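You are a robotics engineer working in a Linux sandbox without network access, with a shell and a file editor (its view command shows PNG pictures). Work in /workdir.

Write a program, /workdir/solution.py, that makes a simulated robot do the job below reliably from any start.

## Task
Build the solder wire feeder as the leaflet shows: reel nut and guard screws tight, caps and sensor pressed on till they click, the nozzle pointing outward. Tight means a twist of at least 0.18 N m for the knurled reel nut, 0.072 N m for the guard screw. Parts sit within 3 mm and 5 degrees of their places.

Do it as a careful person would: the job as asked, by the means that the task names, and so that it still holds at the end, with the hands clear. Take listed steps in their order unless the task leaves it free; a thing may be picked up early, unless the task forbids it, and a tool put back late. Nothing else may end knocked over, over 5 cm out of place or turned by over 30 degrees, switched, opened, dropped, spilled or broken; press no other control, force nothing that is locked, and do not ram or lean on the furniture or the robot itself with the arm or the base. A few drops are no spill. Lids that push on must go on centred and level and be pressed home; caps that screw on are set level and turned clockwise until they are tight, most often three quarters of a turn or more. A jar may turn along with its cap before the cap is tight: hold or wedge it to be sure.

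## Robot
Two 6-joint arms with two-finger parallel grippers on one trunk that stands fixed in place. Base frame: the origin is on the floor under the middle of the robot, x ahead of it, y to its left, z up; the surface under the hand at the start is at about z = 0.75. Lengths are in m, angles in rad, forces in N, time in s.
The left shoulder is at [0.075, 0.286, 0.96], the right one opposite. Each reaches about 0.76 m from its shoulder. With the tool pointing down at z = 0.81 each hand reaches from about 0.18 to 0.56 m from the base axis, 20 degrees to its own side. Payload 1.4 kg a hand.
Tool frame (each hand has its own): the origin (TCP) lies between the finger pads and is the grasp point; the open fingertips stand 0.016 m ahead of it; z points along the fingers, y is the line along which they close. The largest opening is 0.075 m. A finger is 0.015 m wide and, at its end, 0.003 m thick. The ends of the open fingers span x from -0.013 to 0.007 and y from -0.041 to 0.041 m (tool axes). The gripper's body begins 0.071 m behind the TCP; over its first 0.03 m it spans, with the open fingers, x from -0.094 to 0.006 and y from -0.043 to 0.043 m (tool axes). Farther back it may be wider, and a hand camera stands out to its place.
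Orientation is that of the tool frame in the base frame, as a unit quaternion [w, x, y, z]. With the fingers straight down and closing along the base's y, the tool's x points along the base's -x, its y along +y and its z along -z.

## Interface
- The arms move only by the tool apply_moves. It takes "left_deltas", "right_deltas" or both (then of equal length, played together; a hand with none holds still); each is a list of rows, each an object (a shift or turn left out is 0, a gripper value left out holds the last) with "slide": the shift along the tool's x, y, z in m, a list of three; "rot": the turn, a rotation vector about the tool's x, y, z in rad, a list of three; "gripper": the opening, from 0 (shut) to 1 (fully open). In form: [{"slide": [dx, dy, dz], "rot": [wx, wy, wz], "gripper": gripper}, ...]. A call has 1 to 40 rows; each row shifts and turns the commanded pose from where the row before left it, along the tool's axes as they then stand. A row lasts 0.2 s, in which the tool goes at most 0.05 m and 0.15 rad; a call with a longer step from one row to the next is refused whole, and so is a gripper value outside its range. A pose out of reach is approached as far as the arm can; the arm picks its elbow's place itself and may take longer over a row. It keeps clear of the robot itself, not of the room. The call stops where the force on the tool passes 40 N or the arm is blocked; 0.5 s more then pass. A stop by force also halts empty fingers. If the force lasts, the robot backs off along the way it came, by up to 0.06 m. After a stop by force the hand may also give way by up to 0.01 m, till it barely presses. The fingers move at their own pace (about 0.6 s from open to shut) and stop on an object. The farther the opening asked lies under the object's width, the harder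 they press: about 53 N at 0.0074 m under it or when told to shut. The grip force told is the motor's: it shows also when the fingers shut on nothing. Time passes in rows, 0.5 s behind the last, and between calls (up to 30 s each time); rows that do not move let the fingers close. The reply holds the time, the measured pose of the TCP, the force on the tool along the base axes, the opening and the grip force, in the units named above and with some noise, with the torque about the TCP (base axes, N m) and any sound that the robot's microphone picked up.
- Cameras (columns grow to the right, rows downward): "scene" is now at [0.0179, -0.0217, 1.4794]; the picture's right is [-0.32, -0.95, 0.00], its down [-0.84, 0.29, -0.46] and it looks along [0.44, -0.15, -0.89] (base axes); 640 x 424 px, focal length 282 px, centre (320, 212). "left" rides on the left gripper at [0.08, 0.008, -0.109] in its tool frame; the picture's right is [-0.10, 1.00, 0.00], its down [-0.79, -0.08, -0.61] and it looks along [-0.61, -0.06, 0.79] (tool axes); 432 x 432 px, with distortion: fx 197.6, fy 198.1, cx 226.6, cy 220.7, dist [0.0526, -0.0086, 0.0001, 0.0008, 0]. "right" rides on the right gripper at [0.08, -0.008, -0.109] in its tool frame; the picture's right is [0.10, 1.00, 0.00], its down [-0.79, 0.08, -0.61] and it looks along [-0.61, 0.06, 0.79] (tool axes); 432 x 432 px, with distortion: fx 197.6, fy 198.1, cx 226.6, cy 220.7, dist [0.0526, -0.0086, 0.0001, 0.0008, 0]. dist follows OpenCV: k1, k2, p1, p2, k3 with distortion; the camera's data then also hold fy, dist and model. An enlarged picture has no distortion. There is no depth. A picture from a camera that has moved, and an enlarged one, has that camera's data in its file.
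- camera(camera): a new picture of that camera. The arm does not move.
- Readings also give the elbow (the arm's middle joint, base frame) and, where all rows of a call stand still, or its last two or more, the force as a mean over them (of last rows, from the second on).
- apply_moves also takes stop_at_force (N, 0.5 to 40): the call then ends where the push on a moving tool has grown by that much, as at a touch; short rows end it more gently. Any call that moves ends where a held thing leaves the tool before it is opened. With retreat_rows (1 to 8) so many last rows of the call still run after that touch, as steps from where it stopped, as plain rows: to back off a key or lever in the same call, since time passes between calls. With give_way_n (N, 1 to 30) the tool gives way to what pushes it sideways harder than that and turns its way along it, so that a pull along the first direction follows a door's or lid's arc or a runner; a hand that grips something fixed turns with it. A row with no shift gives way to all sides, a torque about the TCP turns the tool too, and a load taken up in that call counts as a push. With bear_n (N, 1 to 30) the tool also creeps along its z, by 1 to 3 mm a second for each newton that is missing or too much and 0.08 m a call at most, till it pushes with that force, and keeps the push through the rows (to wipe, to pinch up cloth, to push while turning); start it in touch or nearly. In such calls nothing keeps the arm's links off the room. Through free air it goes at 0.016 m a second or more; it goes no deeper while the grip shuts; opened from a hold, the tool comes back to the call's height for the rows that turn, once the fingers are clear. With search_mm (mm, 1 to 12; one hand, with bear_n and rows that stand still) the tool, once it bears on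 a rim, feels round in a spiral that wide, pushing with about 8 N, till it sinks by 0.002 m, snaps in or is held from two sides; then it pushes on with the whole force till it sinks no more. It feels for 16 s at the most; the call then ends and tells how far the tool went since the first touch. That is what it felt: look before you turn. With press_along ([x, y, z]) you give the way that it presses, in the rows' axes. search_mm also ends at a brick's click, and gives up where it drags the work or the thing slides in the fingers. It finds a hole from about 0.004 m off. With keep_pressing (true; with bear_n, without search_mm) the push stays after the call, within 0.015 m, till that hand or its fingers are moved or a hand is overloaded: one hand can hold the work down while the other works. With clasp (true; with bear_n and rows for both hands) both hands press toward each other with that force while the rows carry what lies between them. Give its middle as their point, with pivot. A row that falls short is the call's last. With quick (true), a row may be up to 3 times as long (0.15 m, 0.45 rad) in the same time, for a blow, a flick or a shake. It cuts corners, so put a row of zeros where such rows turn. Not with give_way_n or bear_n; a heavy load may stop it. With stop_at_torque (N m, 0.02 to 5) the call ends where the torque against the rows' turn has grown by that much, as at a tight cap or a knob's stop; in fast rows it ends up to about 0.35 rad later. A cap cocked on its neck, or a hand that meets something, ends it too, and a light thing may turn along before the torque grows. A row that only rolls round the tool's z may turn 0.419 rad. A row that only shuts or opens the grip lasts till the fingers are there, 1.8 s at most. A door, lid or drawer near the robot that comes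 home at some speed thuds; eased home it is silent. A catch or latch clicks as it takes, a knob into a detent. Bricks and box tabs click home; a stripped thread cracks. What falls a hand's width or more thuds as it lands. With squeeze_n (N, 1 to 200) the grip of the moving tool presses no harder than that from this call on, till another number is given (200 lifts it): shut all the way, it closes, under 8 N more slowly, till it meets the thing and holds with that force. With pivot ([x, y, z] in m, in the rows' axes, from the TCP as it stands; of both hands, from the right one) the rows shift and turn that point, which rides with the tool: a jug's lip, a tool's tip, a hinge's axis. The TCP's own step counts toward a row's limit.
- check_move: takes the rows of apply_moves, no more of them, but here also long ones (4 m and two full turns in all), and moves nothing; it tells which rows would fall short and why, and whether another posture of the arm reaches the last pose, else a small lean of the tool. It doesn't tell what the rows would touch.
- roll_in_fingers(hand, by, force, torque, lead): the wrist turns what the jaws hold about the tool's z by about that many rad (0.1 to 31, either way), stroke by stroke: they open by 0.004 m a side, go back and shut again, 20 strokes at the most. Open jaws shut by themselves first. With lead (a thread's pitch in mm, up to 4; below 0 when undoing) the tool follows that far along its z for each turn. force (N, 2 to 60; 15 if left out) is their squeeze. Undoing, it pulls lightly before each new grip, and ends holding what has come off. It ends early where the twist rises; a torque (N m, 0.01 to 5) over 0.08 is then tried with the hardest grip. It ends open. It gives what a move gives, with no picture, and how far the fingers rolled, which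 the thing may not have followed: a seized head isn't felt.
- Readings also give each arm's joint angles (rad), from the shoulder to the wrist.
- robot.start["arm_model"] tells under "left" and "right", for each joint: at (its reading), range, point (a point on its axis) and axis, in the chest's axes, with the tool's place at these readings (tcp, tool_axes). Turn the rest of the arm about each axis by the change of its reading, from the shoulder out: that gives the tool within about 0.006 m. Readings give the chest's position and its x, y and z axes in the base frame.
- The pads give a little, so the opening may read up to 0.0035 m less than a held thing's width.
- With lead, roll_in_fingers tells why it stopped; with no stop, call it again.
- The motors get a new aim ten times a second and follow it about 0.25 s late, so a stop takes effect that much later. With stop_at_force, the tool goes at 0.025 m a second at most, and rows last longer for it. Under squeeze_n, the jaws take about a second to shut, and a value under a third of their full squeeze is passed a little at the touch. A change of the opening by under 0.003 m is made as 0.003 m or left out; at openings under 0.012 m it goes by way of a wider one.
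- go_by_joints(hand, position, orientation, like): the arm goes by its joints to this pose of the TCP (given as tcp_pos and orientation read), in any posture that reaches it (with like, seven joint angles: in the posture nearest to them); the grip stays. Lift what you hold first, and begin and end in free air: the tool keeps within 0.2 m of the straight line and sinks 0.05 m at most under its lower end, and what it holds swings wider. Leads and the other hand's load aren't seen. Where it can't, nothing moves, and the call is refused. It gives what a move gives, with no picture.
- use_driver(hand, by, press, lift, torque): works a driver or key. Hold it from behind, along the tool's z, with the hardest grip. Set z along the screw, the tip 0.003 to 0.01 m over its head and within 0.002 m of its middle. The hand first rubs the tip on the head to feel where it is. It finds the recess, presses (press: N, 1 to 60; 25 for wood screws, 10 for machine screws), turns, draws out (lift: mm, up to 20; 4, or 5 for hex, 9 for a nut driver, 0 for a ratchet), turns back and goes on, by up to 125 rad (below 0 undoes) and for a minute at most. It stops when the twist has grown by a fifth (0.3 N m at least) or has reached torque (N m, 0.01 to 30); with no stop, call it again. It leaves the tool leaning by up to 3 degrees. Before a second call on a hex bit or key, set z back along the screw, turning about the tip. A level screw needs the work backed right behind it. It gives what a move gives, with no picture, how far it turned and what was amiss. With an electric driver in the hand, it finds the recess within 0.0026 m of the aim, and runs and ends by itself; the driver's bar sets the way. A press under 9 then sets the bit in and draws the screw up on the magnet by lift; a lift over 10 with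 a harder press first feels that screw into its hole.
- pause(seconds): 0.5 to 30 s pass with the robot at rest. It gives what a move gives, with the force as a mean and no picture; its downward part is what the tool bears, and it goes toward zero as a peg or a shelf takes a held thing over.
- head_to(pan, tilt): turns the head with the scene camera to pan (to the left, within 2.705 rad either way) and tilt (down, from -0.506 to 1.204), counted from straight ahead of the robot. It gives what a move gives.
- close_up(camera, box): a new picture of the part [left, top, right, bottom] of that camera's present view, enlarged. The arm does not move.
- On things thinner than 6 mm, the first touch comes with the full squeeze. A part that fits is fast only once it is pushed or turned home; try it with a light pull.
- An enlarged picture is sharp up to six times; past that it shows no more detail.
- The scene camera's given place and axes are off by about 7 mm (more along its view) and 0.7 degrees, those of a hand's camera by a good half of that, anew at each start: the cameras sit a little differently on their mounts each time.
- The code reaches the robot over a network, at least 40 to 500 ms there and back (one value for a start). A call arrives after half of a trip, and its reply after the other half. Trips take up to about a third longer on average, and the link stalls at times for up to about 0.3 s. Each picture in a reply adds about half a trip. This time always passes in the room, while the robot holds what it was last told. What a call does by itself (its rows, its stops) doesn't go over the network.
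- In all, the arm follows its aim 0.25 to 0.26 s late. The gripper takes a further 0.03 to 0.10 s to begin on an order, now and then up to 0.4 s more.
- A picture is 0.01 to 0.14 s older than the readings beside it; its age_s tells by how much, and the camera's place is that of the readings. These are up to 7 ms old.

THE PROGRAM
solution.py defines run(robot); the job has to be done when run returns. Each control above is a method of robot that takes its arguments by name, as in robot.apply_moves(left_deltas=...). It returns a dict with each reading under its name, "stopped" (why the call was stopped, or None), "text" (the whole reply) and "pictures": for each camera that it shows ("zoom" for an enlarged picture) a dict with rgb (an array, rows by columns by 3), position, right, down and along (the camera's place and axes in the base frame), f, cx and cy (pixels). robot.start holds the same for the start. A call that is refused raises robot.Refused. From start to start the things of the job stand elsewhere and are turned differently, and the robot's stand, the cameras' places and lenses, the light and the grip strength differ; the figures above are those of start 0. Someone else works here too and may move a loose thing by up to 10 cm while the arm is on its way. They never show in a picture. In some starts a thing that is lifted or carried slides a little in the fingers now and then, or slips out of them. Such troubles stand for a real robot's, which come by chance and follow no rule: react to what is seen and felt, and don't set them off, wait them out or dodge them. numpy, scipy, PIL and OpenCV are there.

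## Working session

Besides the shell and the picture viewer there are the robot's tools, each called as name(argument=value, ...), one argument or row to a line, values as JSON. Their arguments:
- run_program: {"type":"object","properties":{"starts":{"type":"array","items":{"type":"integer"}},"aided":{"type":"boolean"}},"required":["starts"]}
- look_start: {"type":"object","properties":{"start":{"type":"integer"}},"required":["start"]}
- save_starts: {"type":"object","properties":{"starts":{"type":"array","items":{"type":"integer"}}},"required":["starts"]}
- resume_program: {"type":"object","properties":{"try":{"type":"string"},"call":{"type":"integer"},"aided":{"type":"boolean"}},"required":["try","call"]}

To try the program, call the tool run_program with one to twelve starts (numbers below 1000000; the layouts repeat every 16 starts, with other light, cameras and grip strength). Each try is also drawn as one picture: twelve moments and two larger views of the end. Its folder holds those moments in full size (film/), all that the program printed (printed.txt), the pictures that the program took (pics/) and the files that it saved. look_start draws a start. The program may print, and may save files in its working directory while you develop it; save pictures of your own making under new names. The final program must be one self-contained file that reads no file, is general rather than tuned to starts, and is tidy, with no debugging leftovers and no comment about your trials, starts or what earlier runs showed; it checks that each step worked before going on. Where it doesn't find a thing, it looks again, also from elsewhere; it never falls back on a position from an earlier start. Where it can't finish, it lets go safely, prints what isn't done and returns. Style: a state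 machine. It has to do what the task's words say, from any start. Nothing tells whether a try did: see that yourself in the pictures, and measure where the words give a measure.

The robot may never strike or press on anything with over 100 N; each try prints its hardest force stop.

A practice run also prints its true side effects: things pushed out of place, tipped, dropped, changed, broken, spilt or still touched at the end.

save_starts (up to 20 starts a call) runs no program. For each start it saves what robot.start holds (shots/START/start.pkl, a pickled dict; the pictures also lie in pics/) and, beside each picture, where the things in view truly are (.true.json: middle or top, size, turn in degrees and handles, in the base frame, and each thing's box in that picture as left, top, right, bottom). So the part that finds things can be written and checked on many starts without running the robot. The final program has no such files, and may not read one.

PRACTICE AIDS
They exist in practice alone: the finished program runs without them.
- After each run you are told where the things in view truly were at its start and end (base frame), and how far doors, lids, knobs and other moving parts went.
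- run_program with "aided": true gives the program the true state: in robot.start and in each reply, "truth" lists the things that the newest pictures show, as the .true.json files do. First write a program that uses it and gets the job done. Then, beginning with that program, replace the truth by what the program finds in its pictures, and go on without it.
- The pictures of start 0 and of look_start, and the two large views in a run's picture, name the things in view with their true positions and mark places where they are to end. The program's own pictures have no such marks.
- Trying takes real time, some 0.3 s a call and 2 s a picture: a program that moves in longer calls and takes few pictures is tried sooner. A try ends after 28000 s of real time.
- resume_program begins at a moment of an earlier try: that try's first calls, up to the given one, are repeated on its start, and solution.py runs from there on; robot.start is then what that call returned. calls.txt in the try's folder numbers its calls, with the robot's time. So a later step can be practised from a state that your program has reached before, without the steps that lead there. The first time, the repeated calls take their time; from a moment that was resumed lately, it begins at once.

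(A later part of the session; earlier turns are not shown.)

```bash
cd /workdir; cat src/j_job.py
```

```text
# ---------------------------------------------------------------- the job

PECKS = np.array([(0, 0), (1, 0), (-1, 0), (0, 1), (0, -1), (2, 0), (-2, 0)])


class Job(Cell):
    """The state machine. Each state is a method that returns the next one."""

    def __init__(self, robot):
        super().__init__(robot)
        self.todo, self.tries, self.barred, self.trouble = list(STEPS), Counter(), [], None
        self.picture = self.found = self.hiding = self.last_seen = None
        self.arm = self.part = self.move = self.turning = self.target = self.sighted = self.aside = None

    def advance(self, state):
        try:
            return state()
        except Stuck as trouble:
            if self.trouble:
                return self.report
            self.trouble = trouble
            return self.give_up

    @property
    def step(self):
        return self.todo[0]

    def count(self, what):
        """Count something that happens within the present step, and tell how often it has."""
        self.tries[len(self.todo), what] += 1
        return self.tries[len(self.todo), what]

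    def attempt(self, failure, most):
        count = self.count(failure)
        if count > most:
            raise Stuck(failure.format(self.step.kind.name))
        return count

    def wanted(self):
        """How many parts of each kind have to be lying about."""
        kinds = Counter(step.kind for step in dict.fromkeys(self.todo) if step not in self.fitted)
        return kinds - Counter(arm.holding for arm in self.arms)

    def missing(self):
        return self.wanted() - Counter(part.kind for part in self.loose)

    def planner(self, part):
        relief = self.relief(part)
        spots = free_spots(relief, self.bench, part.kind.shape.radius)
        return Planner(self.arms, relief, part.kind, self.step.goals(self.chassis), self.step.rise, spots, self.barred)

    def best_move(self, part):
        planner = self.planner(part)
        frame = grounded(part.kind.shape, part.pose, self.level)
        move = planner.plan(frame)
        if move.cost == np.inf:
            planner.relief = self.relief()
            move = planner.snatch(frame)
        return move

    def still_holds(self):
        return self.arm.width > self.move.width - 4 * MM

    def carry(self, rise):
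        """Carry the held part to that height over its goal and see how it sits in the fingers; true if all went well."""
        arm, tool = self.arm, self.move.goal @ inv(self.arm.held)
        if self.still_holds() and not self.go(arm, shift(z=rise) @ tool):
            self.barred += [(arm, tool)] * self.still_holds()
            return False
        if self.still_holds():
            self.sight_held(arm)
        return self.still_holds()

    def let_go(self, rise):
        arm = self.arm
        arm.glide(arm.tool, trust=0.0)
        arm.grip(self.relief().roomy(arm.tool, self.move.opening))
        arm.holding = None
        arm.glide(arm.tool_at(ascent(arm, arm.joints, arm.tool[2, 3] + rise)[-1]))

    # ---- states: finding out where things are

    def begin(self):
        rows = {arm.name + "_deltas": arm.rows([np.linspace(arm.joints, PARKED, 30)]) for arm in self.arms}
        count = max(map(len, rows.values()))
        self.link("apply_moves", **{key: some + [{}] * (count - len(some)) for key, some in rows.items()})
        self.link("head_to", **HEAD)
        for arm in self.arms:
            arm.aim = arm.read
            if not (arm.find_camera() or arm.find_camera()):
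                raise Stuck("a hand's camera doesn't show its fingers")
        return self.survey

    def survey(self):
        """Take the whole bench in from the head, and find the chassis there."""
        self.attempt("the chassis or the {} isn't found", 8)
        for arm in self.arms:
            self.park(arm)
        self.picture = self.scene_picture()
        coarse, fine = self.from_above(self.picture)
        self.bench = bench_outline(fine, self.level)
        if self.stand is None:
            stand = find_tool_stand(coarse, fine, self.level)
            self.stand = stand.pose if stand and stand.quality > 0.4 else None
        before = None if self.hiding is None else self.chassis
        found = find_chassis(coarse, fine, self.level, self.assembly(), self.on_bench(), before)
        if found.quality < 0.55:
            return self.survey
        if before is not None and np.less(gap(found.pose, before), (0.006, 0.03)).all():
            return self.take_stock
        self.found = found.pose
        self.calibration.place_chassis(found.pose, 0.012, 0.02)
        unknown = fine.cover([self.bench]) & ~fine.green & ~fine.mask(self.things(), 8)
        self.clutter = slabs_of_clutter(fine, unknown, self.level)
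        return self.calibrate if before is None else self.take_stock

    def calibrate(self):
        """See the chassis from several postures of each arm, which shows how arms and head are really set."""
        deck = apply(self.chassis, rectangle(200, 80, DECK + 8) * MM)
        for arm in self.arms:
            earlier = []
            for _ in range(6):
                goal, _ = self.vantage(arm, deck, earlier)
                if goal is None or len(earlier) == 3:
                    break
                self.go(arm, goal)
                if self.sight_chassis(arm, apply(self.chassis, CHASSIS.cloud), 0.02 if earlier else 0.045) is not None:
                    earlier.append(arm.joints)
            if not earlier:
                return self.survey
        self.scene_fix = self.chassis @ inv(self.found) @ self.scene_fix
        if self.stand is not None:
            self.stand = self.chassis @ inv(self.found) @ self.stand
        return self.take_stock

    def take_stock(self):
        """Find the loose parts in the head's picture; known ones that it doesn't show are kept in mind."""
        _, view = self.from_above(self.picture)
        known, self.loose, self.picture, self.bench = self.loose, [], None, bench_outline(view, self.level)
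        found, left = find_parts(view, list(self.wanted()), self.bench, self.things())
        for part in [Part(kind, frame) for _, kind, frame in found] + known:
            if self.missing()[part.kind] and all(norm(part.middle - other.middle) > 0.012 for other in self.loose):
                self.loose.append(part)
        self.clutter = slabs_of_clutter(view, left, self.level)
        points, odds = self.hiding_places(view, left)
        if self.last_seen is not None:
            odds *= 1 + 20 * np.exp(-(norm(points[:, :2] - self.last_seen[:2], axis=1) / 0.1) ** 2)
        self.hiding = points, odds
        return self.search

    def search(self):
        """Look with a hand's camera for what the head's has missed."""
        points, odds = self.hiding
        if not self.missing() or any(arm.holding for arm in self.arms) or not (odds > 0.02).any():
            return self.choose
        sample = points[self.random.choice(len(points), 300, p=odds / odds.sum())]
        close = norm(sample[:, None] - sample, axis=-1) < 0.07
        sample = sample[close[close.sum(1).argmax()]][:40]
        (goal, shown), arm = max(((self.vantage(arm, sample), arm) for arm in self.arms), key=lambda one: one[0][1].sum())
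        odds[norm(points[:, None] - sample, axis=-1).min(1) < 0.015] *= 0.4
        if not shown.any():
            return self.search
        self.go(arm, goal)
        view = arm.look(sample[shown], 0.025)
        patch = circle(0.26, self.level, sample[shown].mean(0), 12)
        found, _ = find_parts(view, list(self.missing()), patch, arm.in_hand() + self.things())
        for score, kind, frame in found:
            if self.missing()[kind] and score > 0.5:
                self.loose.append(Part(kind, frame))
        seen = view.holds(view.pixel(points), 25) & (norm(points - patch.mean(0), axis=1) < 0.12)
        for shape, frame, _ in arm.in_hand() + self.things():
            seen[seen] = ~shape.hides(apply(inv(frame), view.eye), apply(inv(frame), points[seen]), 3 * MM)
        odds[seen] *= 0.02
        return self.search

    # ---- states: bringing a part to its place

    def choose(self):
        if not self.todo:
            return self.finish
        if self.step in self.fitted:
            return self.fasten
        if self.arm and self.arm.holding:
            return self.replan
        plans = [(self.best_move(part), part) for part in self.loose if part.kind is self.step.kind]
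        if not plans:
            return self.survey
        self.move, self.part = min(plans, key=lambda plan: plan[0].cost)
        if self.move.cost == np.inf:
            self.attempt("the {} can't be reached", 2)
            return self.survey
        self.arm = self.move.arm
        return self.pick

    def pick(self):
        self.attempt("the {} can't be picked up", 20)
        part, move, arm, expected = self.part, self.move, self.arm, self.part.pose
        relief, goal = self.relief(part), grounded(part.kind.shape, part.pose, self.level) @ move.approach
        opening = relief.roomy(goal, move.opening) if move.askew is None else move.opening
        if not self.go(arm, shift(z=PICK_RISE) @ goal, opening):
            return self.miss
        view = self.sight_part(arm, part, 0.014, self.level + MM, 3.5 * MM)
        if view is None:
            self.barred.append((arm, goal))
            self.loose.remove(part)
            self.last_seen = part.middle
            return self.survey
        distance, angle = gap(expected, part.pose)
        goal = grounded(part.kind.shape, part.pose, self.level + MM) @ move.approach
        if angle > 0.2 or distance > 0.003 and self.relief(part).cost(arm, goal[None], opening, 0.0)[0] > move.cost + 1:
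            return self.choose
        there = self.reach_round(arm, part, move.approach, view)
        off = inv(arm.tool) @ part.pose @ move.approach
        if not there or arm.grip(0, squeeze_n=200) < 2.5 * MM:
            return self.miss
        if move.askew is None and abs(arm.width + MM - move.width) > 2.5 * MM:
            return self.miss
        arm.holding, move.width = part.kind, arm.width + MM
        arm.held = shift(off[0, 3], 0, off[2, 3]) @ ry(rotvec(off)[1]) @ inv(move.grip)
        self.loose.remove(part)
        arm.glide(shift(z=PICK_RISE) @ arm.tool)
        return self.set_aside if move.goal is None else self.hover if move.rest is None else self.stage

    def miss(self):
        """Back away from a grip that didn't work out, and prefer others from now on."""
        self.barred.append((self.arm, self.part.pose @ self.move.approach))
        self.let_go(PICK_RISE)
        return self.choose

    def lost(self):
        self.arm.holding, self.last_seen = None, self.arm.tool[:3, 3]
        return self.survey

    def replan(self):
        """The part has slid in the fingers or the chassis has moved: go on from there, if the hand can."""
        if not self.still_holds():
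            return self.lost
        move = self.planner(self.part).mount_as_held(self.move)
        if move.cost == np.inf:
            return self.set_aside
        self.move = move
        return self.hover

    def set_aside(self):
        if not self.still_holds():
            return self.lost
        self.attempt("the {} can't be put down", 8)
        move = self.planner(self.part).put_down(self.move, self.part.pose[2, :3])
        if move.cost == np.inf:
            raise Stuck("there is no room to put the %s down" % self.part.kind.name)
        self.move = move
        return self.stage

    def stage(self):
        """Set the part down on the bench, to take it anew."""
        arm, move = self.arm, self.move
        if not self.carry(0.02):
            return self.set_aside
        if np.greater(gap(inv(arm.held), move.grip), (0.005, 0.12)).any():
            return self.set_aside
        arm.glide(shift(z=0.007) @ move.goal @ inv(arm.held))
        arm.touch_down()
        print("put", delta(arm.tool @ arm.held, move.goal), arm.reading("ft_force"))
        self.let_go(PICK_RISE)
        self.loose.append(Part(self.part.kind, move.rest))
        return self.finish if self.trouble else self.choose

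    def hover(self):
        """Hold the part over its place and look at both."""
        self.attempt("the {} can't be brought over its place", 40)
        arm, step, move = self.arm, self.step, self.move
        self.target = inv(self.chassis) @ move.goal
        if not self.carry(step.rise):
            return self.replan
        self.sighted, self.aside = self.sight_guard(arm, step) if step.kind is SCREW else (self.sight_place(arm, step), np.zeros(3))
        if self.sighted is None:
            return self.survey
        if self.aside is None:
            self.attempt("the guard isn't seen on its posts", 3)
            return self.set_aside
        needed = self.sighted @ self.target @ inv(arm.held)
        return self.replan if np.greater(gap(needed, move.goal @ move.grip), (0.005, 0.08)).any() else self.insert

    def insert(self):
        """Lower the part onto its place; each further try aims a little to another side."""
        arm, step, clicks = self.arm, self.step, self.link.clicks
        tries = self.attempt("the {} won't go on", 3 * len(PECKS)) - 1
        across = unit((self.sighted @ self.target @ inv(arm.held))[:3, 1] * (1, 1, 0))
        aside = self.aside + step.play * PECKS[tries % len(PECKS)] @ [np.cross(across, UP), across]

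        def tool(height):
            return shift(*aside + (height - step.release) * UP) @ self.sighted @ self.target @ inv(arm.held)

        def height():
            print("  at", delta(arm.tool, tool(step.release)), arm.reading("ft_force"))
            return arm.tool[2, 3] - tool(0)[2, 3] + FLEX * max(arm.push, 0)

        if not arm.settle(tool(step.entry + 3 * MM), 0.6 * MM, 1.5 * MM, 4):
            self.barred.append((arm, tool(step.release)))
            return self.replan
        if step.kind is SCREW:
            arm.glide(tool(step.release), 0.07, 0.0)
            height()
            return self.steer
        arm.glide(tool(max(step.entry - 8 * MM, step.release - 3 * MM)), 0.07, 0.0)
        entered = height() < step.entry + (2 if step.shallow else -3) * MM
        if entered and step.entry - step.release > 9 * MM:
            arm.glide(tool(step.release - 3 * MM), 0.14, 0.0)
        if step.clicks and self.link.clicks == clicks and self.still_holds():
            arm.press(18 + 5 * (tries // len(PECKS)))
            height()
            arm.press(4)
        seated = self.link.clicks > clicks if step.clicks else entered and height() < step.release + 4 * MM
        if not self.still_holds():
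            return self.release
        if seated and (step is not REEL_NUT or self.thread_catches()):
            return self.release
        return self.withdraw

    def steer(self):
        """The guard gives way to a screw that enters off its middle: steer the screw till the guard sits true."""
        arm, step = self.arm, self.step
        for _ in range(4):
            chassis, off = self.sight_guard(arm, step)
            if off is None or not self.still_holds():
                break
            depth = step.place(chassis, step.entry)[2, 3] + off[2] - (arm.tool @ arm.held)[2, 3]
            print("   depth", depth)
            if depth < 1.5 * MM:
                break
            if not off.any():
                return self.release
            arm.settle(shift(*-off + (depth + step.release - step.entry) * UP) @ arm.tool, 0.5 * MM, MM, 2)
        return self.withdraw if self.still_holds() else self.release

    def thread_catches(self):
        """Turn the nut on as far as the hand can, and try it with a light pull."""
        arm, angles = self.arm, radians(np.arange(0, 181, 5))
        tools = turned(arm.aimed, rz(-angles), (arm.tool @ arm.held)[:3, 3])
        free = self.relief().cost(arm, shift(z=5 * MM) @ tools, self.move.opening, 0.025) < 3
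        tools[:, 2, 3] -= self.step.pitch * angles / (2 * pi)
        count = 3 + np.argmin(np.r_[free[3:], False])
        arm.play(arm.rows([arm.nearest(tools[:count])], 0.6) + STILL, 0.0, stop_at_torque=self.step.torque / 2)
        print("  caught after", 5 * count, arm.tool[2, 3] - (self.sighted @ self.target @ inv(arm.held))[2, 3], arm.reading("ft_force"))
        return arm.is_held_down()

    def withdraw(self):
        """Lift a part that didn't go on; after a round of tries it is put down to be taken anew."""
        arm, step = self.arm, self.step
        arm.glide(shift(z=(self.sighted @ self.target)[2, 3] + step.rise - (arm.tool @ arm.held)[2, 3]) @ arm.aimed, 0.3, 0.0)
        return self.hover if self.tries[len(self.todo), "the {} won't go on"] % len(PECKS) else self.set_aside

    def release(self):
        self.let_go(self.step.rise)
        self.fitted[self.step] = self.target
        return self.check

    def check(self):
        """See that the part sits where it should by now, from elsewhere too if need be."""
        step, arm, tightened = self.step, self.arm, self.step.pitch and self.todo.count(self.step) == 1
        chassis, seen = self.sight_fitted(arm, step)
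        if seen is None:
            goal, _ = self.vantage(arm, apply(self.chassis @ self.fitted[step], step.kind.shape.cloud[::7]) + 3 * MM * UP)
            if goal is not None and self.go(arm, goal):
                chassis, seen = self.sight_fitted(arm, step)
        if chassis is None:
            self.todo.pop(0)
            return self.survey
        if seen is None:
            return self.gone
        off = (seen - self.fitted[step])[:3, 3]
        astray = off[2] > (3 if step.pitch else 4.5) * MM
        if step is GUARD_PLATE:
            astray = norm(off) > 1.8 * MM or gap(seen, self.fitted[step])[1] > 0.07
        elif step.kind is SCREW and not tightened:
            astray = off[2] > 0 or np.any(self.sight_guard(arm, step)[1])
        if astray and self.count("astray") <= 2:
            self.sighted, self.target = chassis, seen
            return self.fasten if tightened else self.retake
        self.todo.pop(0)
        return self.choose

    def retake(self):
        """Take hold again of a part that sits askew in its place."""
        arm, tool = self.arm, self.sighted @ self.target @ inv(self.arm.held)
        self.go(arm, shift(z=self.step.rise) @ tool, self.move.opening)
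        arm.settle(tool, 1.3 * MM, MM)
        arm.grip(0, squeeze_n=200)
        arm.holding = self.step.kind
        del self.fitted[self.step]
        return self.withdraw

    def gone(self):
        """The part isn't in its place: it has to be found and set on again."""
        if self.step.pitch and self.todo.count(self.step) == 1:
            self.todo.insert(0, self.step)
        self.last_seen = (self.chassis @ self.fitted.pop(self.step))[:3, 3]
        return self.survey

    # ---- states: tightening

    def fasten(self):
        """Bring the open fingers round a screw's head or the nut."""
        self.attempt("the {} can't be gripped to turn it", 6)
        step, relief = self.step, self.relief(self.step)
        point, width = step.place(self.chassis, step.floor)[:3, 3], step.kind.holds[0][1]
        turning = max((Turning(arm, relief, point, width, tilt) for arm, tilt in product(self.arms, TILTS)),
                      key=lambda one: one.worth)
        if turning.worth == -np.inf:
            raise Stuck("the %s can't be reached to turn it" % step.kind.name)
        self.turning, self.arm, arm = turning, turning.arm, turning.arm
        print("  turning", arm.name, round(degrees(turning.span)), tilt_of(turning.tool))
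        self.go(arm, turning.at(0, 0.03), turning.opening)
        self.sighted = self.sight_place(arm, step)
        if self.sighted is None:
            return self.survey
        turning.point = step.place(self.sighted, step.floor)[:3, 3]
        if norm(turning.point - point) > 0.006:
            return self.fasten
        arm.settle(turning.at(0, 0.007), 1.2 * MM, 2 * MM)
        if step.kind is SCREW:
            floor = arm.touch_down()
            print("  floor", floor - turning.point[2], arm.reading("ft_force"))
            turning.point[2] = floor + 1.2 * MM
            arm.glide(turning.at(0, 2.5 * MM))
        return self.stroke

    def stroke(self):
        """Turn clockwise once: briskly while it runs free, slowly and with the full grip once it is snug."""
        step, turning, arm = self.step, self.turning, self.arm
        self.attempt("the {} won't come tight", 12 + int(24 * pi / turning.span))
        arm.settle(turning.at(0), 1.0 * MM, 0.5 * MM)
        if abs(arm.grip(0, squeeze_n=200 if turning.snug else step.squeeze) - turning.width + MM) > 2 * MM:
            arm.grip(turning.opening)
            arm.glide(turning.at(0, 0.03))
            return self.fasten if self.sight_fitted(arm, step)[1] is not None or self.count("unseen") < 3 else self.gone
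        span, pace, share = (min(turning.span, 0.9), 0.2, 1.0) if turning.snug else (turning.span, 0.9, 0.6)
        sink = 0.5 * MM + step.pitch * span / (2 * pi)
        arm.play(arm.rows([turning.arc((0, span), (0, -sink))], pace), 0.0, stop_at_torque=share * step.torque)
        angle, resists = turning.angle(), "torque" in (self.link.reply["stopped"] or "")
        turning.done += angle
        print("  turned %.0f of %.0f" % (degrees(angle), degrees(turning.done)), resists, "w%.1f" % (arm.width * 1000),
              (arm.tool - turning.at(angle))[:3, 3] * 1000, arm.reading("ft_force"), arm.reading("torque") * 100)
        tight, turning.snug = turning.snug and resists, resists
        legs = [turning.arc((angle, angle), (0, 4 * MM)), turning.arc((angle, 0), (4 * MM, 4 * MM))]
        arm.play([{"gripper": turning.opening / FULLY_OPEN}] + arm.rows(legs))
        if not tight:
            return self.stroke
        arm.glide(turning.at(0, 0.03))
        self.fitted[step] = step.place(np.eye(4), step.seat)
        return self.check

    # ---- states: the end

    def give_up(self):
        return self.set_aside if self.arm and self.arm.holding else self.finish

    def finish(self):
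        for arm in self.arms:
            self.park(arm)
        return self.report

    def report(self):
        if self.todo:
            undone = [("tighten the " if step in self.fitted or step in self.todo[:k] else "fit the ") + step.kind.name
                      for k, step in enumerate(self.todo)]
            print(f"Stopped: {self.trouble}. Not done: {', '.join(undone)}.")
        else:
            print("The feeder is built.")


def run(robot):
    job = Job(robot)
    state = job.begin
    while state:
        state = job.advance(state)
```

```bash
cd /workdir; cat src/i_cell.py src/f_arm.py
```

```text
# ---------------------------------------------------------------- the bench

HEAD = {"pan": -0.2, "tilt": 0.95}
AREA = (0.12, -0.72), (0.92, 0.58)


class Part:
    """A loose part."""

    def __init__(self, kind, frame):
        self.kind, self.pose = kind, frame

    @property
    def middle(self):
        return apply(self.pose, self.kind.shape.middle)


class Cell:
    """The robot and what is known of the bench, with the ways to look and to move about."""

    def __init__(self, robot):
        self.link, self.calibration = Link(robot), Calibration()
        self.arms = [Arm(self.link, name, self.calibration) for name in SIDES]
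        self.scene_fix, self.stand, self.bench = np.eye(4), None, None
        self.loose, self.fitted, self.clutter = [], {}, []
        self.random = np.random.default_rng(0)

    @property
    def level(self):
        return self.calibration.level

    @property
    def chassis(self):
        return self.calibration.chassis()

    def assembly(self, but=None):
        """The chassis with the parts on it, but for threaded ones, whose heights change."""
        return CHASSIS.carrying([(step.kind.shape, place) for step, place in self.fitted.items()
                                 if step is not but and not step.pitch])

    def threaded(self, but=None):
        return [(step.kind.shape, self.chassis @ place, MM) for step, place in self.fitted.items()
                if step is not but and step.pitch]

    def on_bench(self, but=None):
        stand = [] if self.stand is None else [(TOOL_STAND, self.stand, MM)]
        return stand + [(part.kind.shape, part.pose, MM) for part in self.loose if part is not but]

    def things(self, but=None):
        return [(self.assembly(but), self.chassis, MM)] + self.threaded(but) + self.on_bench(but)

    def relief(self, but=None):
        return Relief(self.level, slabs_of(self.things(but) + [(TRUNK, TRUNK_POSE)]) + self.clutter)

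    def scene_picture(self):
        """The scene camera's picture, four times enlarged, its middle put together from close-ups."""
        whole = self.link("camera", camera="scene")["pictures"]["scene"]
        rgb = np.float32(cv2.resize(whole["rgb"], None, fx=4, fy=4, interpolation=cv2.INTER_CUBIC))
        for top, left in product((70, 176, 282), (80, 240, 400)):
            tile = self.link("close_up", camera="scene", box=[left, top, left + 160, top + 106])["pictures"]["zoom"]
            patch = rgb[4 * top:4 * top + 424, 4 * left:4 * left + 640]
            dim = (patch.max(2) < 190) & (tile["rgb"].max(2) < 190)
            patch[:] = tile["rgb"] * ((patch[dim].sum() + 1) / (tile["rgb"][dim].sum() + 1))
        return dict(whole, rgb=rgb, f=4 * whole["f"], cx=4 * whole["cx"], cy=4 * whole["cy"])

    def from_above(self, picture):
        view = View(picture, self.scene_fix @ camera_pose(picture))
        return [view.from_above(*AREA, self.level, step) for step in (3 * MM, 0.8 * MM)]

    def hiding_places(self, view, left):
        """Points on the bench, each with the odds that a part there is missed in this view."""
        x, y = np.meshgrid(*(np.arange(low + 0.01, high - 0.01, 0.01) for low, high in zip(*AREA)))
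        points = np.array([point for point in np.c_[x.ravel(), y.ravel(), 0 * x.ravel() + self.level] if within_reach(point)])
        small = np.zeros(left.shape, np.uint8)
        cv2.fillPoly(small, [patch for patch in blobs(left, 6) if np.ptp(patch, axis=0).max() < 130], 1)
        column, row = np.int32(view.pixel(points)).T
        odds = np.select([mask[row, column] for mask in (
            ~view.cover([self.bench]), grown(small, 8), view.mask(self.things(), 8))], [0, 4, 1], 0.05)
        odds *= np.exp(-(norm(points - self.chassis[:3, 3], axis=1) / 0.3) ** 2)
        odds *= Relief(self.level, slabs_of(self.things())).height(points, 1) < self.level + MM
        points[:, 2] = self.relief().height(points, 1) + 2 * MM
        keep = (odds > 0) & (points[:, 2] < self.level + 0.03)
        return points[keep], odds[keep]

    def park(self, arm):
        if abs(arm.joints - PARKED).max() > 0.1:
            arm.travel(self.relief().route(arm, PARKED, arm.width))

    def go(self, arm, goal, opening=None):
        """Bring a hand to a pose round what is in the way, the other being parked; true if it got there."""
        for other in self.arms:
            if other is not arm:
                self.park(other)
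        legs = self.relief().route(arm, arm.nearest(goal), max(arm.width, opening or 0))
        if not arm.travel(legs, opening, 0.8 if arm.holding else 1.0):
            return False
        return gap(arm.tool, goal)[0] < 0.006 or arm.settle(goal, 0.005, 0.005)

    def vantage(self, arm, points, earlier=()):
        """A pose from which a hand's camera sees most of these points, unlike the earlier ones, and which it sees."""
        count, relief = 4000, self.relief()
        tools = pointing(self.random.uniform(-pi, pi, count), self.random.uniform(-0.3, 0.7, count))
        tools[:, :2, 3] = points[:, :2].mean(0) + self.random.normal(0, 0.11, (count, 2))
        tools[:, 2, 3] = points[:, 2].mean() + self.random.uniform(0.09, 0.18, count)
        cost = strain(arm, tools)
        tools, cost = tools[cost < 1.2], cost[cost < 1.2]
        hand = apply(tools, np.vstack([BODY, fingers(FULLY_OPEN)[::3]]))
        clear = ~relief.hit(hand, 24) & ~relief.hit(limb_points(arm, arm.solve(tools)), 24)
        tools, cost = tools[clear], cost[clear]
        if not len(tools):
            return None, np.zeros(len(points), bool)
        cameras = tools @ arm.mount
        seen = apply(inv(cameras), points)
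        flat, distance = seen[..., :2] / seen[..., 2:].clip(1e-3), norm(seen, axis=-1)
        shown = (abs(flat[..., 0]) < 0.85) & (flat[..., 1] > -0.9) & (flat[..., 1] < 0.1)
        rays = unit(cameras[:, None, :3, 3] - points)
        shown &= ~relief.hit(points[:, None] + rays[:, :, None] * np.geomspace(0.006, 0.14, 14)[:, None], 1)
        worth = 4 * (shown / (1 + (distance / 0.3) ** 2)).mean(1) - 0.5 * cost
        if len(earlier):
            worth += 0.6 * norm(arm.solve(tools)[:, None] - earlier, axis=-1).min(1).clip(0, 2) * shown.mean(1)
        return tools[worth.argmax()], shown[worth.argmax()]

    def sight_chassis(self, arm, around, span, but=None):
        """Look at the chassis round these points and learn from it; its pose as seen from here, or None.

        but is a step whose part may not sit where it should."""
        view, expected, shape = arm.look(around), self.chassis, self.assembly(but)
        others = arm.in_hand() + self.threaded() + self.on_bench()
        if but in self.fitted:
            others.append((but.kind.shape, expected @ self.fitted[but], 2 * MM))
        leeway, fits = (span / 2,) * 3 + (2.5 * span,) * 3, []
        for start in (expected, slide_match(view, shape, expected, others, span)[0]):
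            rough = Fit([view], shape, start, leeway, others, reach=np.clip(500 * span, 5, 16))
            fits.append(Fit([view], shape, rough.pose, leeway, others, expected=start, reach=4))
        fit = max(fits, key=lambda one: one.quality)
        if fit.quality < (0.48 if span < 0.01 else 0.55) or fit.length < 250:
            return None
        seen = inv(arm.tool) @ fit.pose
        self.calibration.learn(arm, fit)
        return arm.tool @ seen

    def sight_place(self, arm, step):
        """The chassis as seen round the place of a step, or None."""
        around = apply(step.place(self.chassis, max(step.entry / 2, 0.01)), circle(150, 0, sides=8) * MM)
        sighted = self.sight_chassis(arm, around, 0.008, step)
        return self.sight_chassis(arm, apply(self.chassis, CHASSIS.cloud), 0.03, step) if sighted is None else sighted

    def sight_part(self, arm, part, span, level, doubt):
        """Look at a loose part, in whatever rest it lies on about that level; the view, if it showed it."""
        kind, others = part.kind, [arm.jaws()] + self.things(part)
        frame = grounded(kind.shape, part.pose, level)
        view = arm.look(apply(frame, kind.shape.cloud), span + 2 * MM)
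        score, seen = fit_lying(view, kind, frame, span, others, 6)
        for rest in kind.rests:
            if score < 0.62 and rest[2, :3] @ frame[2, :3] < 0.98:
                other, place = fit_lying(view, kind, shift(*part.middle[:2], level) @ rest, span, others, 6)
                score, seen = max((score, seen), (other - 0.1, place), key=lambda one: one[0])
        if score < 0.4:
            return None
        part.pose = kind.nearest_turn(tempered(view, kind.shape, seen, standing(view, kind.shape, seen, level), doubt), frame)
        return view

    def sight_held(self, arm):
        """Look how the held part sits in the fingers."""
        shape, expected = arm.holding.shape, arm.tool @ arm.held
        view = arm.look(apply(expected, shape.cloud), 0.011)
        fit = fit_held(view, arm.holding, expected, arm.tool, [arm.jaws()])
        if fit.quality > 0.45:
            arm.held = inv(arm.tool) @ tempered(view, shape, fit.pose, expected, 1.2 * MM)

    def sight_fitted(self, arm, step):
        """The chassis as seen from here, and the pose on it of a step's part, or None if that isn't seen in its place."""
        chassis, shape = self.sight_place(arm, step), step.kind.shape
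        if chassis is None:
            return None, None
        place = chassis @ self.fitted[step]
        view = arm.look(apply(place, shape.cloud), 0.012)
        fit = fit_in_place(view, step, place, arm.in_hand() + self.things(step))
        print("   seated %.2f" % fit.quality, delta(fit.pose, place, np.zeros(3), place[:3, :3]))
        keep_view("check", view, pose=fit.pose, q=fit.quality, **fit.args)
        return chassis, inv(chassis) @ fit.pose if fit.quality > 0.45 else None

    def sight_guard(self, arm, step):
        """The chassis as seen from here, and how far the guard's hole for a screw is off its post: not at all
        if the guard sits true, None if it isn't seen."""
        chassis, guard = self.sight_fitted(arm, GUARD_PLATE)
        if guard is None:
            return chassis, None
        moved, mouth = guard @ inv(self.fitted[GUARD_PLATE]), step.place(np.eye(4), step.entry)[:3, 3]
        off = chassis[:3, :3] @ (apply(moved, mouth) - mouth)
        print("   mouth", off * 1000)
        return chassis, off * (norm(off) > 1.7 * MM or norm(rotvec(moved)[:2]) > 0.07)

    def reach_round(self, arm, part, grip, view):
        """Lower the open fingers round a part; true if they got there.

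        Beside a low part they feel for the bench first, whose level tells how far off in the view the part lies."""
        cloud, opening = apply(part.pose, part.kind.shape.cloud)[:, 2], arm.width
        tips = apply(part.pose @ grip, fingers(opening, FINGERTIP))[:, 2].min()
        if not arm.settle(shift(z=min(cloud.max() + 4 * MM - tips, PICK_RISE)) @ part.pose @ grip, 1.5 * MM, 3 * MM):
            return False
        if tips - cloud.min() < 4.5 * MM:
            arm.glide(shift(z=6 * MM) @ part.pose @ grip)
            level = arm.touch_down()
            print("touch", level - self.level, level - cloud.min(), arm.reading("ft_force"))
            if level - cloud.min() > 0.007:
                return False
            part.pose = standing(view, part.kind.shape, part.pose, level)
            arm.glide(shift(z=2.5 * MM) @ arm.tool)
            if part.kind is SCREW:
                before = part.pose
                return (self.sight_part(arm, part, 0.006, level, 0.5 * MM) is not None and gap(before, part.pose)[1] < 0.4
                        and arm.settle(part.pose @ grip, 0.6 * MM, MM, 4))
        return arm.settle(part.pose @ grip, 1.3 * MM, MM)
# ---------------------------------------------------------------- the arms

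SIDES = {"right": 1, "left": -1}
LIMITS = np.array([(-1.2, 2.2), (-1.535, 2.059), (0.42, 3.054), (-1.535, 1.535), (0.035, 3.106), (-2.059, 2.059)])
PARKED = np.array([-1.0, 0.0, 1.65, 1.45, pi / 2, -0.5])
UPPER_ARM, FOREARM, WRIST_DROP, WRIST = 0.264, (0.245, 0, 0.06), 0.074, (-0.044, 0, -0.1663)
DOWN = ry(pi)
FULLY_OPEN = 0.075
ROW_SLIDE, ROW_TURN, MOST_ROWS = 0.049, 0.148, 40
STILL = [{}, {}]
FLEX = 0.18 * MM


def shoulder(side):
    return np.array([0.06, -side * 0.3, 0.96])


def links(side, joints):
    """The poses of the forearm, of the wrist's first link and of the tool."""
    q = np.moveaxis(joints, -1, 0)
    forearm = shift(*shoulder(side)) @ rz(side * q[0]) @ shift(0.02) @ ry(q[1]) @ shift(z=UPPER_ARM) @ ry(q[2] - pi / 2)
    wrist = forearm @ shift(*FOREARM) @ ry(q[3] - pi / 2)
    tool = wrist @ shift(z=-WRIST_DROP) @ rx(side * (pi / 2 - q[4])) @ rz(-side * q[5]) @ shift(*WRIST) @ DOWN
    return forearm, wrist, tool


def forward(side, joints):
    return links(side, joints)[2]


def inverse(side, tools):
    """Joint angles for tool poses; a pose out of reach gives angles beyond the limits."""
    wrist = apply(tools, WRIST) - shoulder(side)
    swing, fore = heading(wrist), norm(FOREARM)
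    m = rz(-swing) @ tools @ DOWN
    pitch = np.arctan2(m[..., 0, 2], m[..., 2, 2])
    out = norm(wrist[..., :2], axis=-1) - 0.02 + WRIST_DROP * sin(pitch)
    up = wrist[..., 2] + WRIST_DROP * cos(pitch)
    span = np.hypot(out, up).clip(0.02, UPPER_ARM + fore - 1e-6)
    lift = np.arctan2(out, up) - np.arccos((UPPER_ARM ** 2 + span ** 2 - fore ** 2) / (2 * UPPER_ARM * span))
    elbow = (np.arccos((span ** 2 - UPPER_ARM ** 2 - fore ** 2) / (2 * UPPER_ARM * fore))
             + np.arctan2(FOREARM[2], FOREARM[0]))
    return np.stack([side * swing, lift, elbow, pitch - lift - elbow + pi,
                     pi / 2 + side * np.arcsin(m[..., 1, 2].clip(-1, 1)),
                     -side * np.arctan2(m[..., 1, 0], m[..., 1, 1])], -1)


def slack(joints):
    """How far each joint is from its nearer limit."""
    return np.minimum(joints - LIMITS[:, 0], LIMITS[:, 1] - joints)


def pointing(azimuth, tilt):
    """The tool with its jaws closing level and its fingers tilted from straight down toward that azimuth."""
    return rz(azimuth) @ ry(-tilt) @ DOWN


def small_pose(values):
    return pose(rot(values[3:]), values[:3])


def camera_pose(picture):
    axes = np.array([picture["right"], picture["down"], picture["along"]]).T
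    return pose(Rotation.from_matrix(axes).as_matrix(), picture["position"])


class Stuck(Exception):
    """The job can't go on."""


class Link:
    """The robot and the latest of each of its readings."""

    def __init__(self, robot):
        self.robot, self.reply, self.clicks = robot, robot.start, 0

    def __call__(self, control, **arguments):
        try:
            reply = getattr(self.robot, control)(**arguments)
        except self.robot.Refused as refusal:
            raise Stuck(f"the robot refused {control}: {refusal}") from None
        self.reply = {**self.reply, **reply}
        self.clicks += any(line.startswith("heard") and ("snap" in line or "click" in line)
                           for line in reply["text"].splitlines())
        return reply


class Arm:
    """One arm. Poses are those of the real tool: the readings, corrected by offsets of the joints and the tool."""

    def __init__(self, link, name, calibration):
        self.link, self.name, self.side, self.calibration = link, name, SIDES[name], calibration
        self.lens = {key: value for key, value in link.reply["pictures"][name].items() if key != "rgb"}
        self.mount = inv(self.read) @ camera_pose(self.lens)
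        self.aim, self.holding, self.held = self.read, None, None

    def reading(self, what):
        return np.array(self.link.reply[f"{self.name}_{what}"])

    @property
    def offsets(self):
        return self.calibration.state[self.calibration.share(self.name)]

    @property
    def read(self):
        return pose(Rotation.from_quat(np.roll(self.reading("orientation"), -1)).as_matrix(), self.reading("tcp_pos"))

    @property
    def joints(self):
        return inverse(self.side, self.read)

    @property
    def width(self):
        return float(self.reading("gripper_width"))

    @property
    def tool(self):
        return self.tool_at(self.joints)

    @property
    def aimed(self):
        return self.tool_at(inverse(self.side, self.aim))

    @property
    def push(self):
        """How hard the hand bears down."""
        return self.reading("ft_force")[2]

    def tool_at(self, joints, offsets=None):
        offsets = self.offsets if offsets is None else offsets
        return forward(self.side, joints + offsets[:6]) @ small_pose(offsets[6:])

    def solve(self, tools):
        return inverse(self.side, tools @ inv(small_pose(self.offsets[6:]))) - self.offsets[:6]

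    def nearest(self, tools):
        return self.solve(tools).clip(LIMITS[:, 0] + 0.01, LIMITS[:, 1] - 0.01)

    def jaws(self, margin=0.5 * MM):
        return jaws_shape(round(self.width / MM)), self.tool, margin

    def in_hand(self):
        """The jaws and what they hold, as things that hide others."""
        return [self.jaws(1.5 * MM)] + ([(self.holding.shape, self.tool @ self.held, MM)] if self.holding else [])

    def line(self, start, end):
        """The joint angles along the straight way between two poses."""
        return self.nearest(np.array([blend(start, end, share) for share in np.linspace(0, 1, 12)]))

    def rows(self, legs, pace=1.0):
        """Rows along legs of joint angles, eased at the ends of each; the aim moves on with them."""
        rows = []
        for leg in legs:
            poses = forward(self.side, leg)
            effort = np.cumsum([0] + [max(np.divide(gap(a, b), (ROW_SLIDE, ROW_TURN))) + 1e-9
                                      for a, b in zip(poses, poses[1:])])
            speed = np.ones(int(effort[-1] / (0.96 * pace) + 2.25))
            speed[[0, -1]] = 0.45, 0.3
            marks = np.cumsum(speed) / speed.sum() * effort[-1]
            for goal in forward(self.side, np.array([np.interp(marks, effort, q) for q in leg.T]).T):
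                count, start = int(max(np.divide(gap(self.aim, goal), (ROW_SLIDE, ROW_TURN)))) + 1, self.aim
                for k in range(count):
                    step = inv(self.aim) @ blend(start, goal, (k + 1) / count)
                    rows.append({"slide": step[:3, 3].tolist(), "rot": rotvec(step).tolist()})
                    self.aim = self.aim @ step
        return rows

    def play(self, rows, trust=0.3, **options):
        """Send rows; true if nothing hindered them. The aim is then drawn toward the readings by the share trust."""
        for first in range(0, len(rows), MOST_ROWS):
            reply = self.link("apply_moves", **{self.name + "_deltas": rows[first:first + MOST_ROWS]}, **options)
            if reply["stopped"]:
                self.aim = self.read
                return False
            if "out of reach" in reply["text"] or "leant on" in reply["text"]:
                for row in reversed(rows[first + MOST_ROWS:]):
                    self.aim = self.aim @ inv(pose(rot(row.get("rot", (0, 0, 0))), row.get("slide", 0)))
                return False
        self.trust(trust)
        return True

    def trust(self, share):
        """Take that share of the gap between aim and readings for the soft joints' doing, to be made up from now on."""
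        self.aim = pose(blend(self.aim, self.read, share / 3)[:3, :3], blend(self.aim, self.read, share)[:3, 3])

    def travel(self, legs, opening=None, pace=1.0):
        rows = self.rows(legs, pace)
        if opening is not None:
            rows[0]["gripper"] = min(opening / FULLY_OPEN, 1.0)
        return self.play(rows + STILL)

    def glide(self, goal, pace=0.6, trust=0.3):
        return self.play(self.rows([self.line(self.aimed, goal)], pace) + STILL, trust)

    def settle(self, goal, across, upward, tries=3):
        """Go to a pose in free air and correct what the soft joints leave; true if it got near."""
        for _ in range(tries):
            if not self.glide(goal):
                return False
            miss = self.tool[:3, 3] - goal[:3, 3]
            if norm(miss[:2]) < across and abs(miss[2]) < upward:
                return True
            self.trust(0.45)
        return norm(miss[:2]) < across + 2 * MM and abs(miss[2]) < upward + 2.5 * MM

    def press(self, force, rows=5):
        """Bear straight down with that force; the aim follows the hand."""
        down = unit((forward(self.side, self.solve(shift(z=-0.005) @ self.tool)) - self.read)[:3, 3])
        if self.play([{}] * rows, 0.0, bear_n=force, press_along=(down @ self.aim[:3, :3]).tolist()):
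            self.aim = shift(*down * ((self.read - self.aim)[:3, 3] @ down + MM)) @ self.aim

    def touch_down(self):
        """Go down till the hand rests lightly on something; the height of the fingertips there."""
        self.press(4, 8)
        return apply(self.tool, fingers(self.width, FINGERTIP))[:, 2].min()

    def is_held_down(self):
        """Whether a light pull upward meets resistance."""
        start = shift(z=FLEX * self.push) @ self.tool
        self.glide(shift(z=6 * MM) @ start, 0.1, 0.0)
        lag, pull = start[2, 3] + 6 * MM - self.tool[2, 3], -self.push
        print("  pull", lag, self.reading("ft_force"))
        self.glide(start, 0.1, 0.0)
        return 2 * lag / MM + pull > 8

    def grip(self, opening, **options):
        self.play([{"gripper": float(np.clip(opening / FULLY_OPEN, 0, 1))}], 0.0, **options)
        return self.width

    def look(self, points, border=0.0):
        """An enlarged picture of these points and a border round them."""
        seen = apply(inv(self.tool @ self.mount), points)
        flat = seen[:, :2] / seen[:, 2:].clip(0.02)
        pixels = flat * (1 + self.lens["dist"][0] * (flat ** 2).sum(1, keepdims=True).clip(0, 2)) * self.lens["f"]
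        pixels = (pixels + (self.lens["cx"], self.lens["cy"])).clip(0, 432)
        half = int(np.clip(np.ptp(pixels, axis=0).max() / 2 + border * self.lens["f"] / seen[:, 2].mean(), 36, 200))
        u, v = np.clip((pixels.min(0) + pixels.max(0)) / 2, half, 432 - half).astype(int).tolist()
        picture = self.link("close_up", camera=self.name, box=[u - half, v - half, u + half, v + half])["pictures"]["zoom"]
        return View(picture, self.tool @ self.mount)

    def find_camera(self):
        """Work out how the camera sits from how it sees the open fingers."""
        views = [self.look(apply(self.tool, [(0, side * self.width / 2, -0.005)]), 0.03) for side in (1, -1)]
        jaws, tool, _ = self.jaws()
        start = blend(*(slide_match(view, jaws, tool, (), 0.008)[0] for view in views), 0.5)
        for reach in (14, 5):
            fit = Fit(views, jaws, start, (0.004,) * 3 + (0.006,) * 3, expected=tool, reach=reach)
            start = fit.pose
        if fit.quality > 0.4:
            self.mount = inv(fit.pose) @ tool @ self.mount
        return fit.quality > 0.4


class Calibration:
    """A Kalman filter over both arms' offsets, the bench's level and the place of the chassis."""

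    ARM_DOUBT = np.r_[radians([1.2, 0.7, 0.7, 2, 2, 2]), [0.003] * 3, [0.008] * 3]
    PLAY = np.r_[[0.0006] * 3, [0.0035] * 3]

    def __init__(self):
        self.state = np.r_[np.zeros(24), 0.75, 0, 0, 0]
        self.doubt = np.diag(np.r_[self.ARM_DOUBT, self.ARM_DOUBT, 0.003, 0, 0, 0] ** 2)

    @staticmethod
    def share(name):
        return slice(0, 12) if name == "right" else slice(12, 24)

    @property
    def level(self):
        return self.state[24]

    def chassis(self, state=None):
        level, x, y, yaw = (self.state if state is None else state)[24:]
        return shift(x, y, level) @ rz(yaw)

    def place_chassis(self, frame, distance, angle):
        self.state[25:] = *frame[:2, 3], heading(frame[:, 0])
        self.loosen(distance, angle)

    def loosen(self, distance, angle):
        self.doubt[25:, 25:] += np.diag(np.square([distance, distance, angle]))

    def learn(self, arm, fit):
        """Take in a fit of the chassis to a picture from where the arm stands."""
        joints, seen, share = arm.joints, inv(arm.tool) @ fit.pose, self.share(arm.name)

        def miss(state):
            one, two = arm.tool_at(joints, state[share]) @ seen, self.chassis(state)
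            return np.r_[apply(one, CHASSIS.middle) - apply(two, CHASSIS.middle), rotvec(one @ inv(two))]

        now = miss(self.state)
        slope = np.array([miss(self.state + step) - now for step in 1e-5 * np.eye(len(self.state))]).T / 1e-5
        play = slope[:, share][:, 6:] * self.PLAY
        noise = play @ play.T + 4 * fit.doubt
        moved = now @ np.linalg.solve(slope @ self.doubt @ slope.T + noise, now) > 25
        self.loosen(*((0.03, 0.2) if moved else (0.0002, 0.001)))
        gain = self.doubt @ slope.T @ inv(slope @ self.doubt @ slope.T + noise)
        self.state -= gain @ now
        self.doubt -= gain @ slope @ self.doubt
        self.doubt = (self.doubt + self.doubt.T) / 2
```

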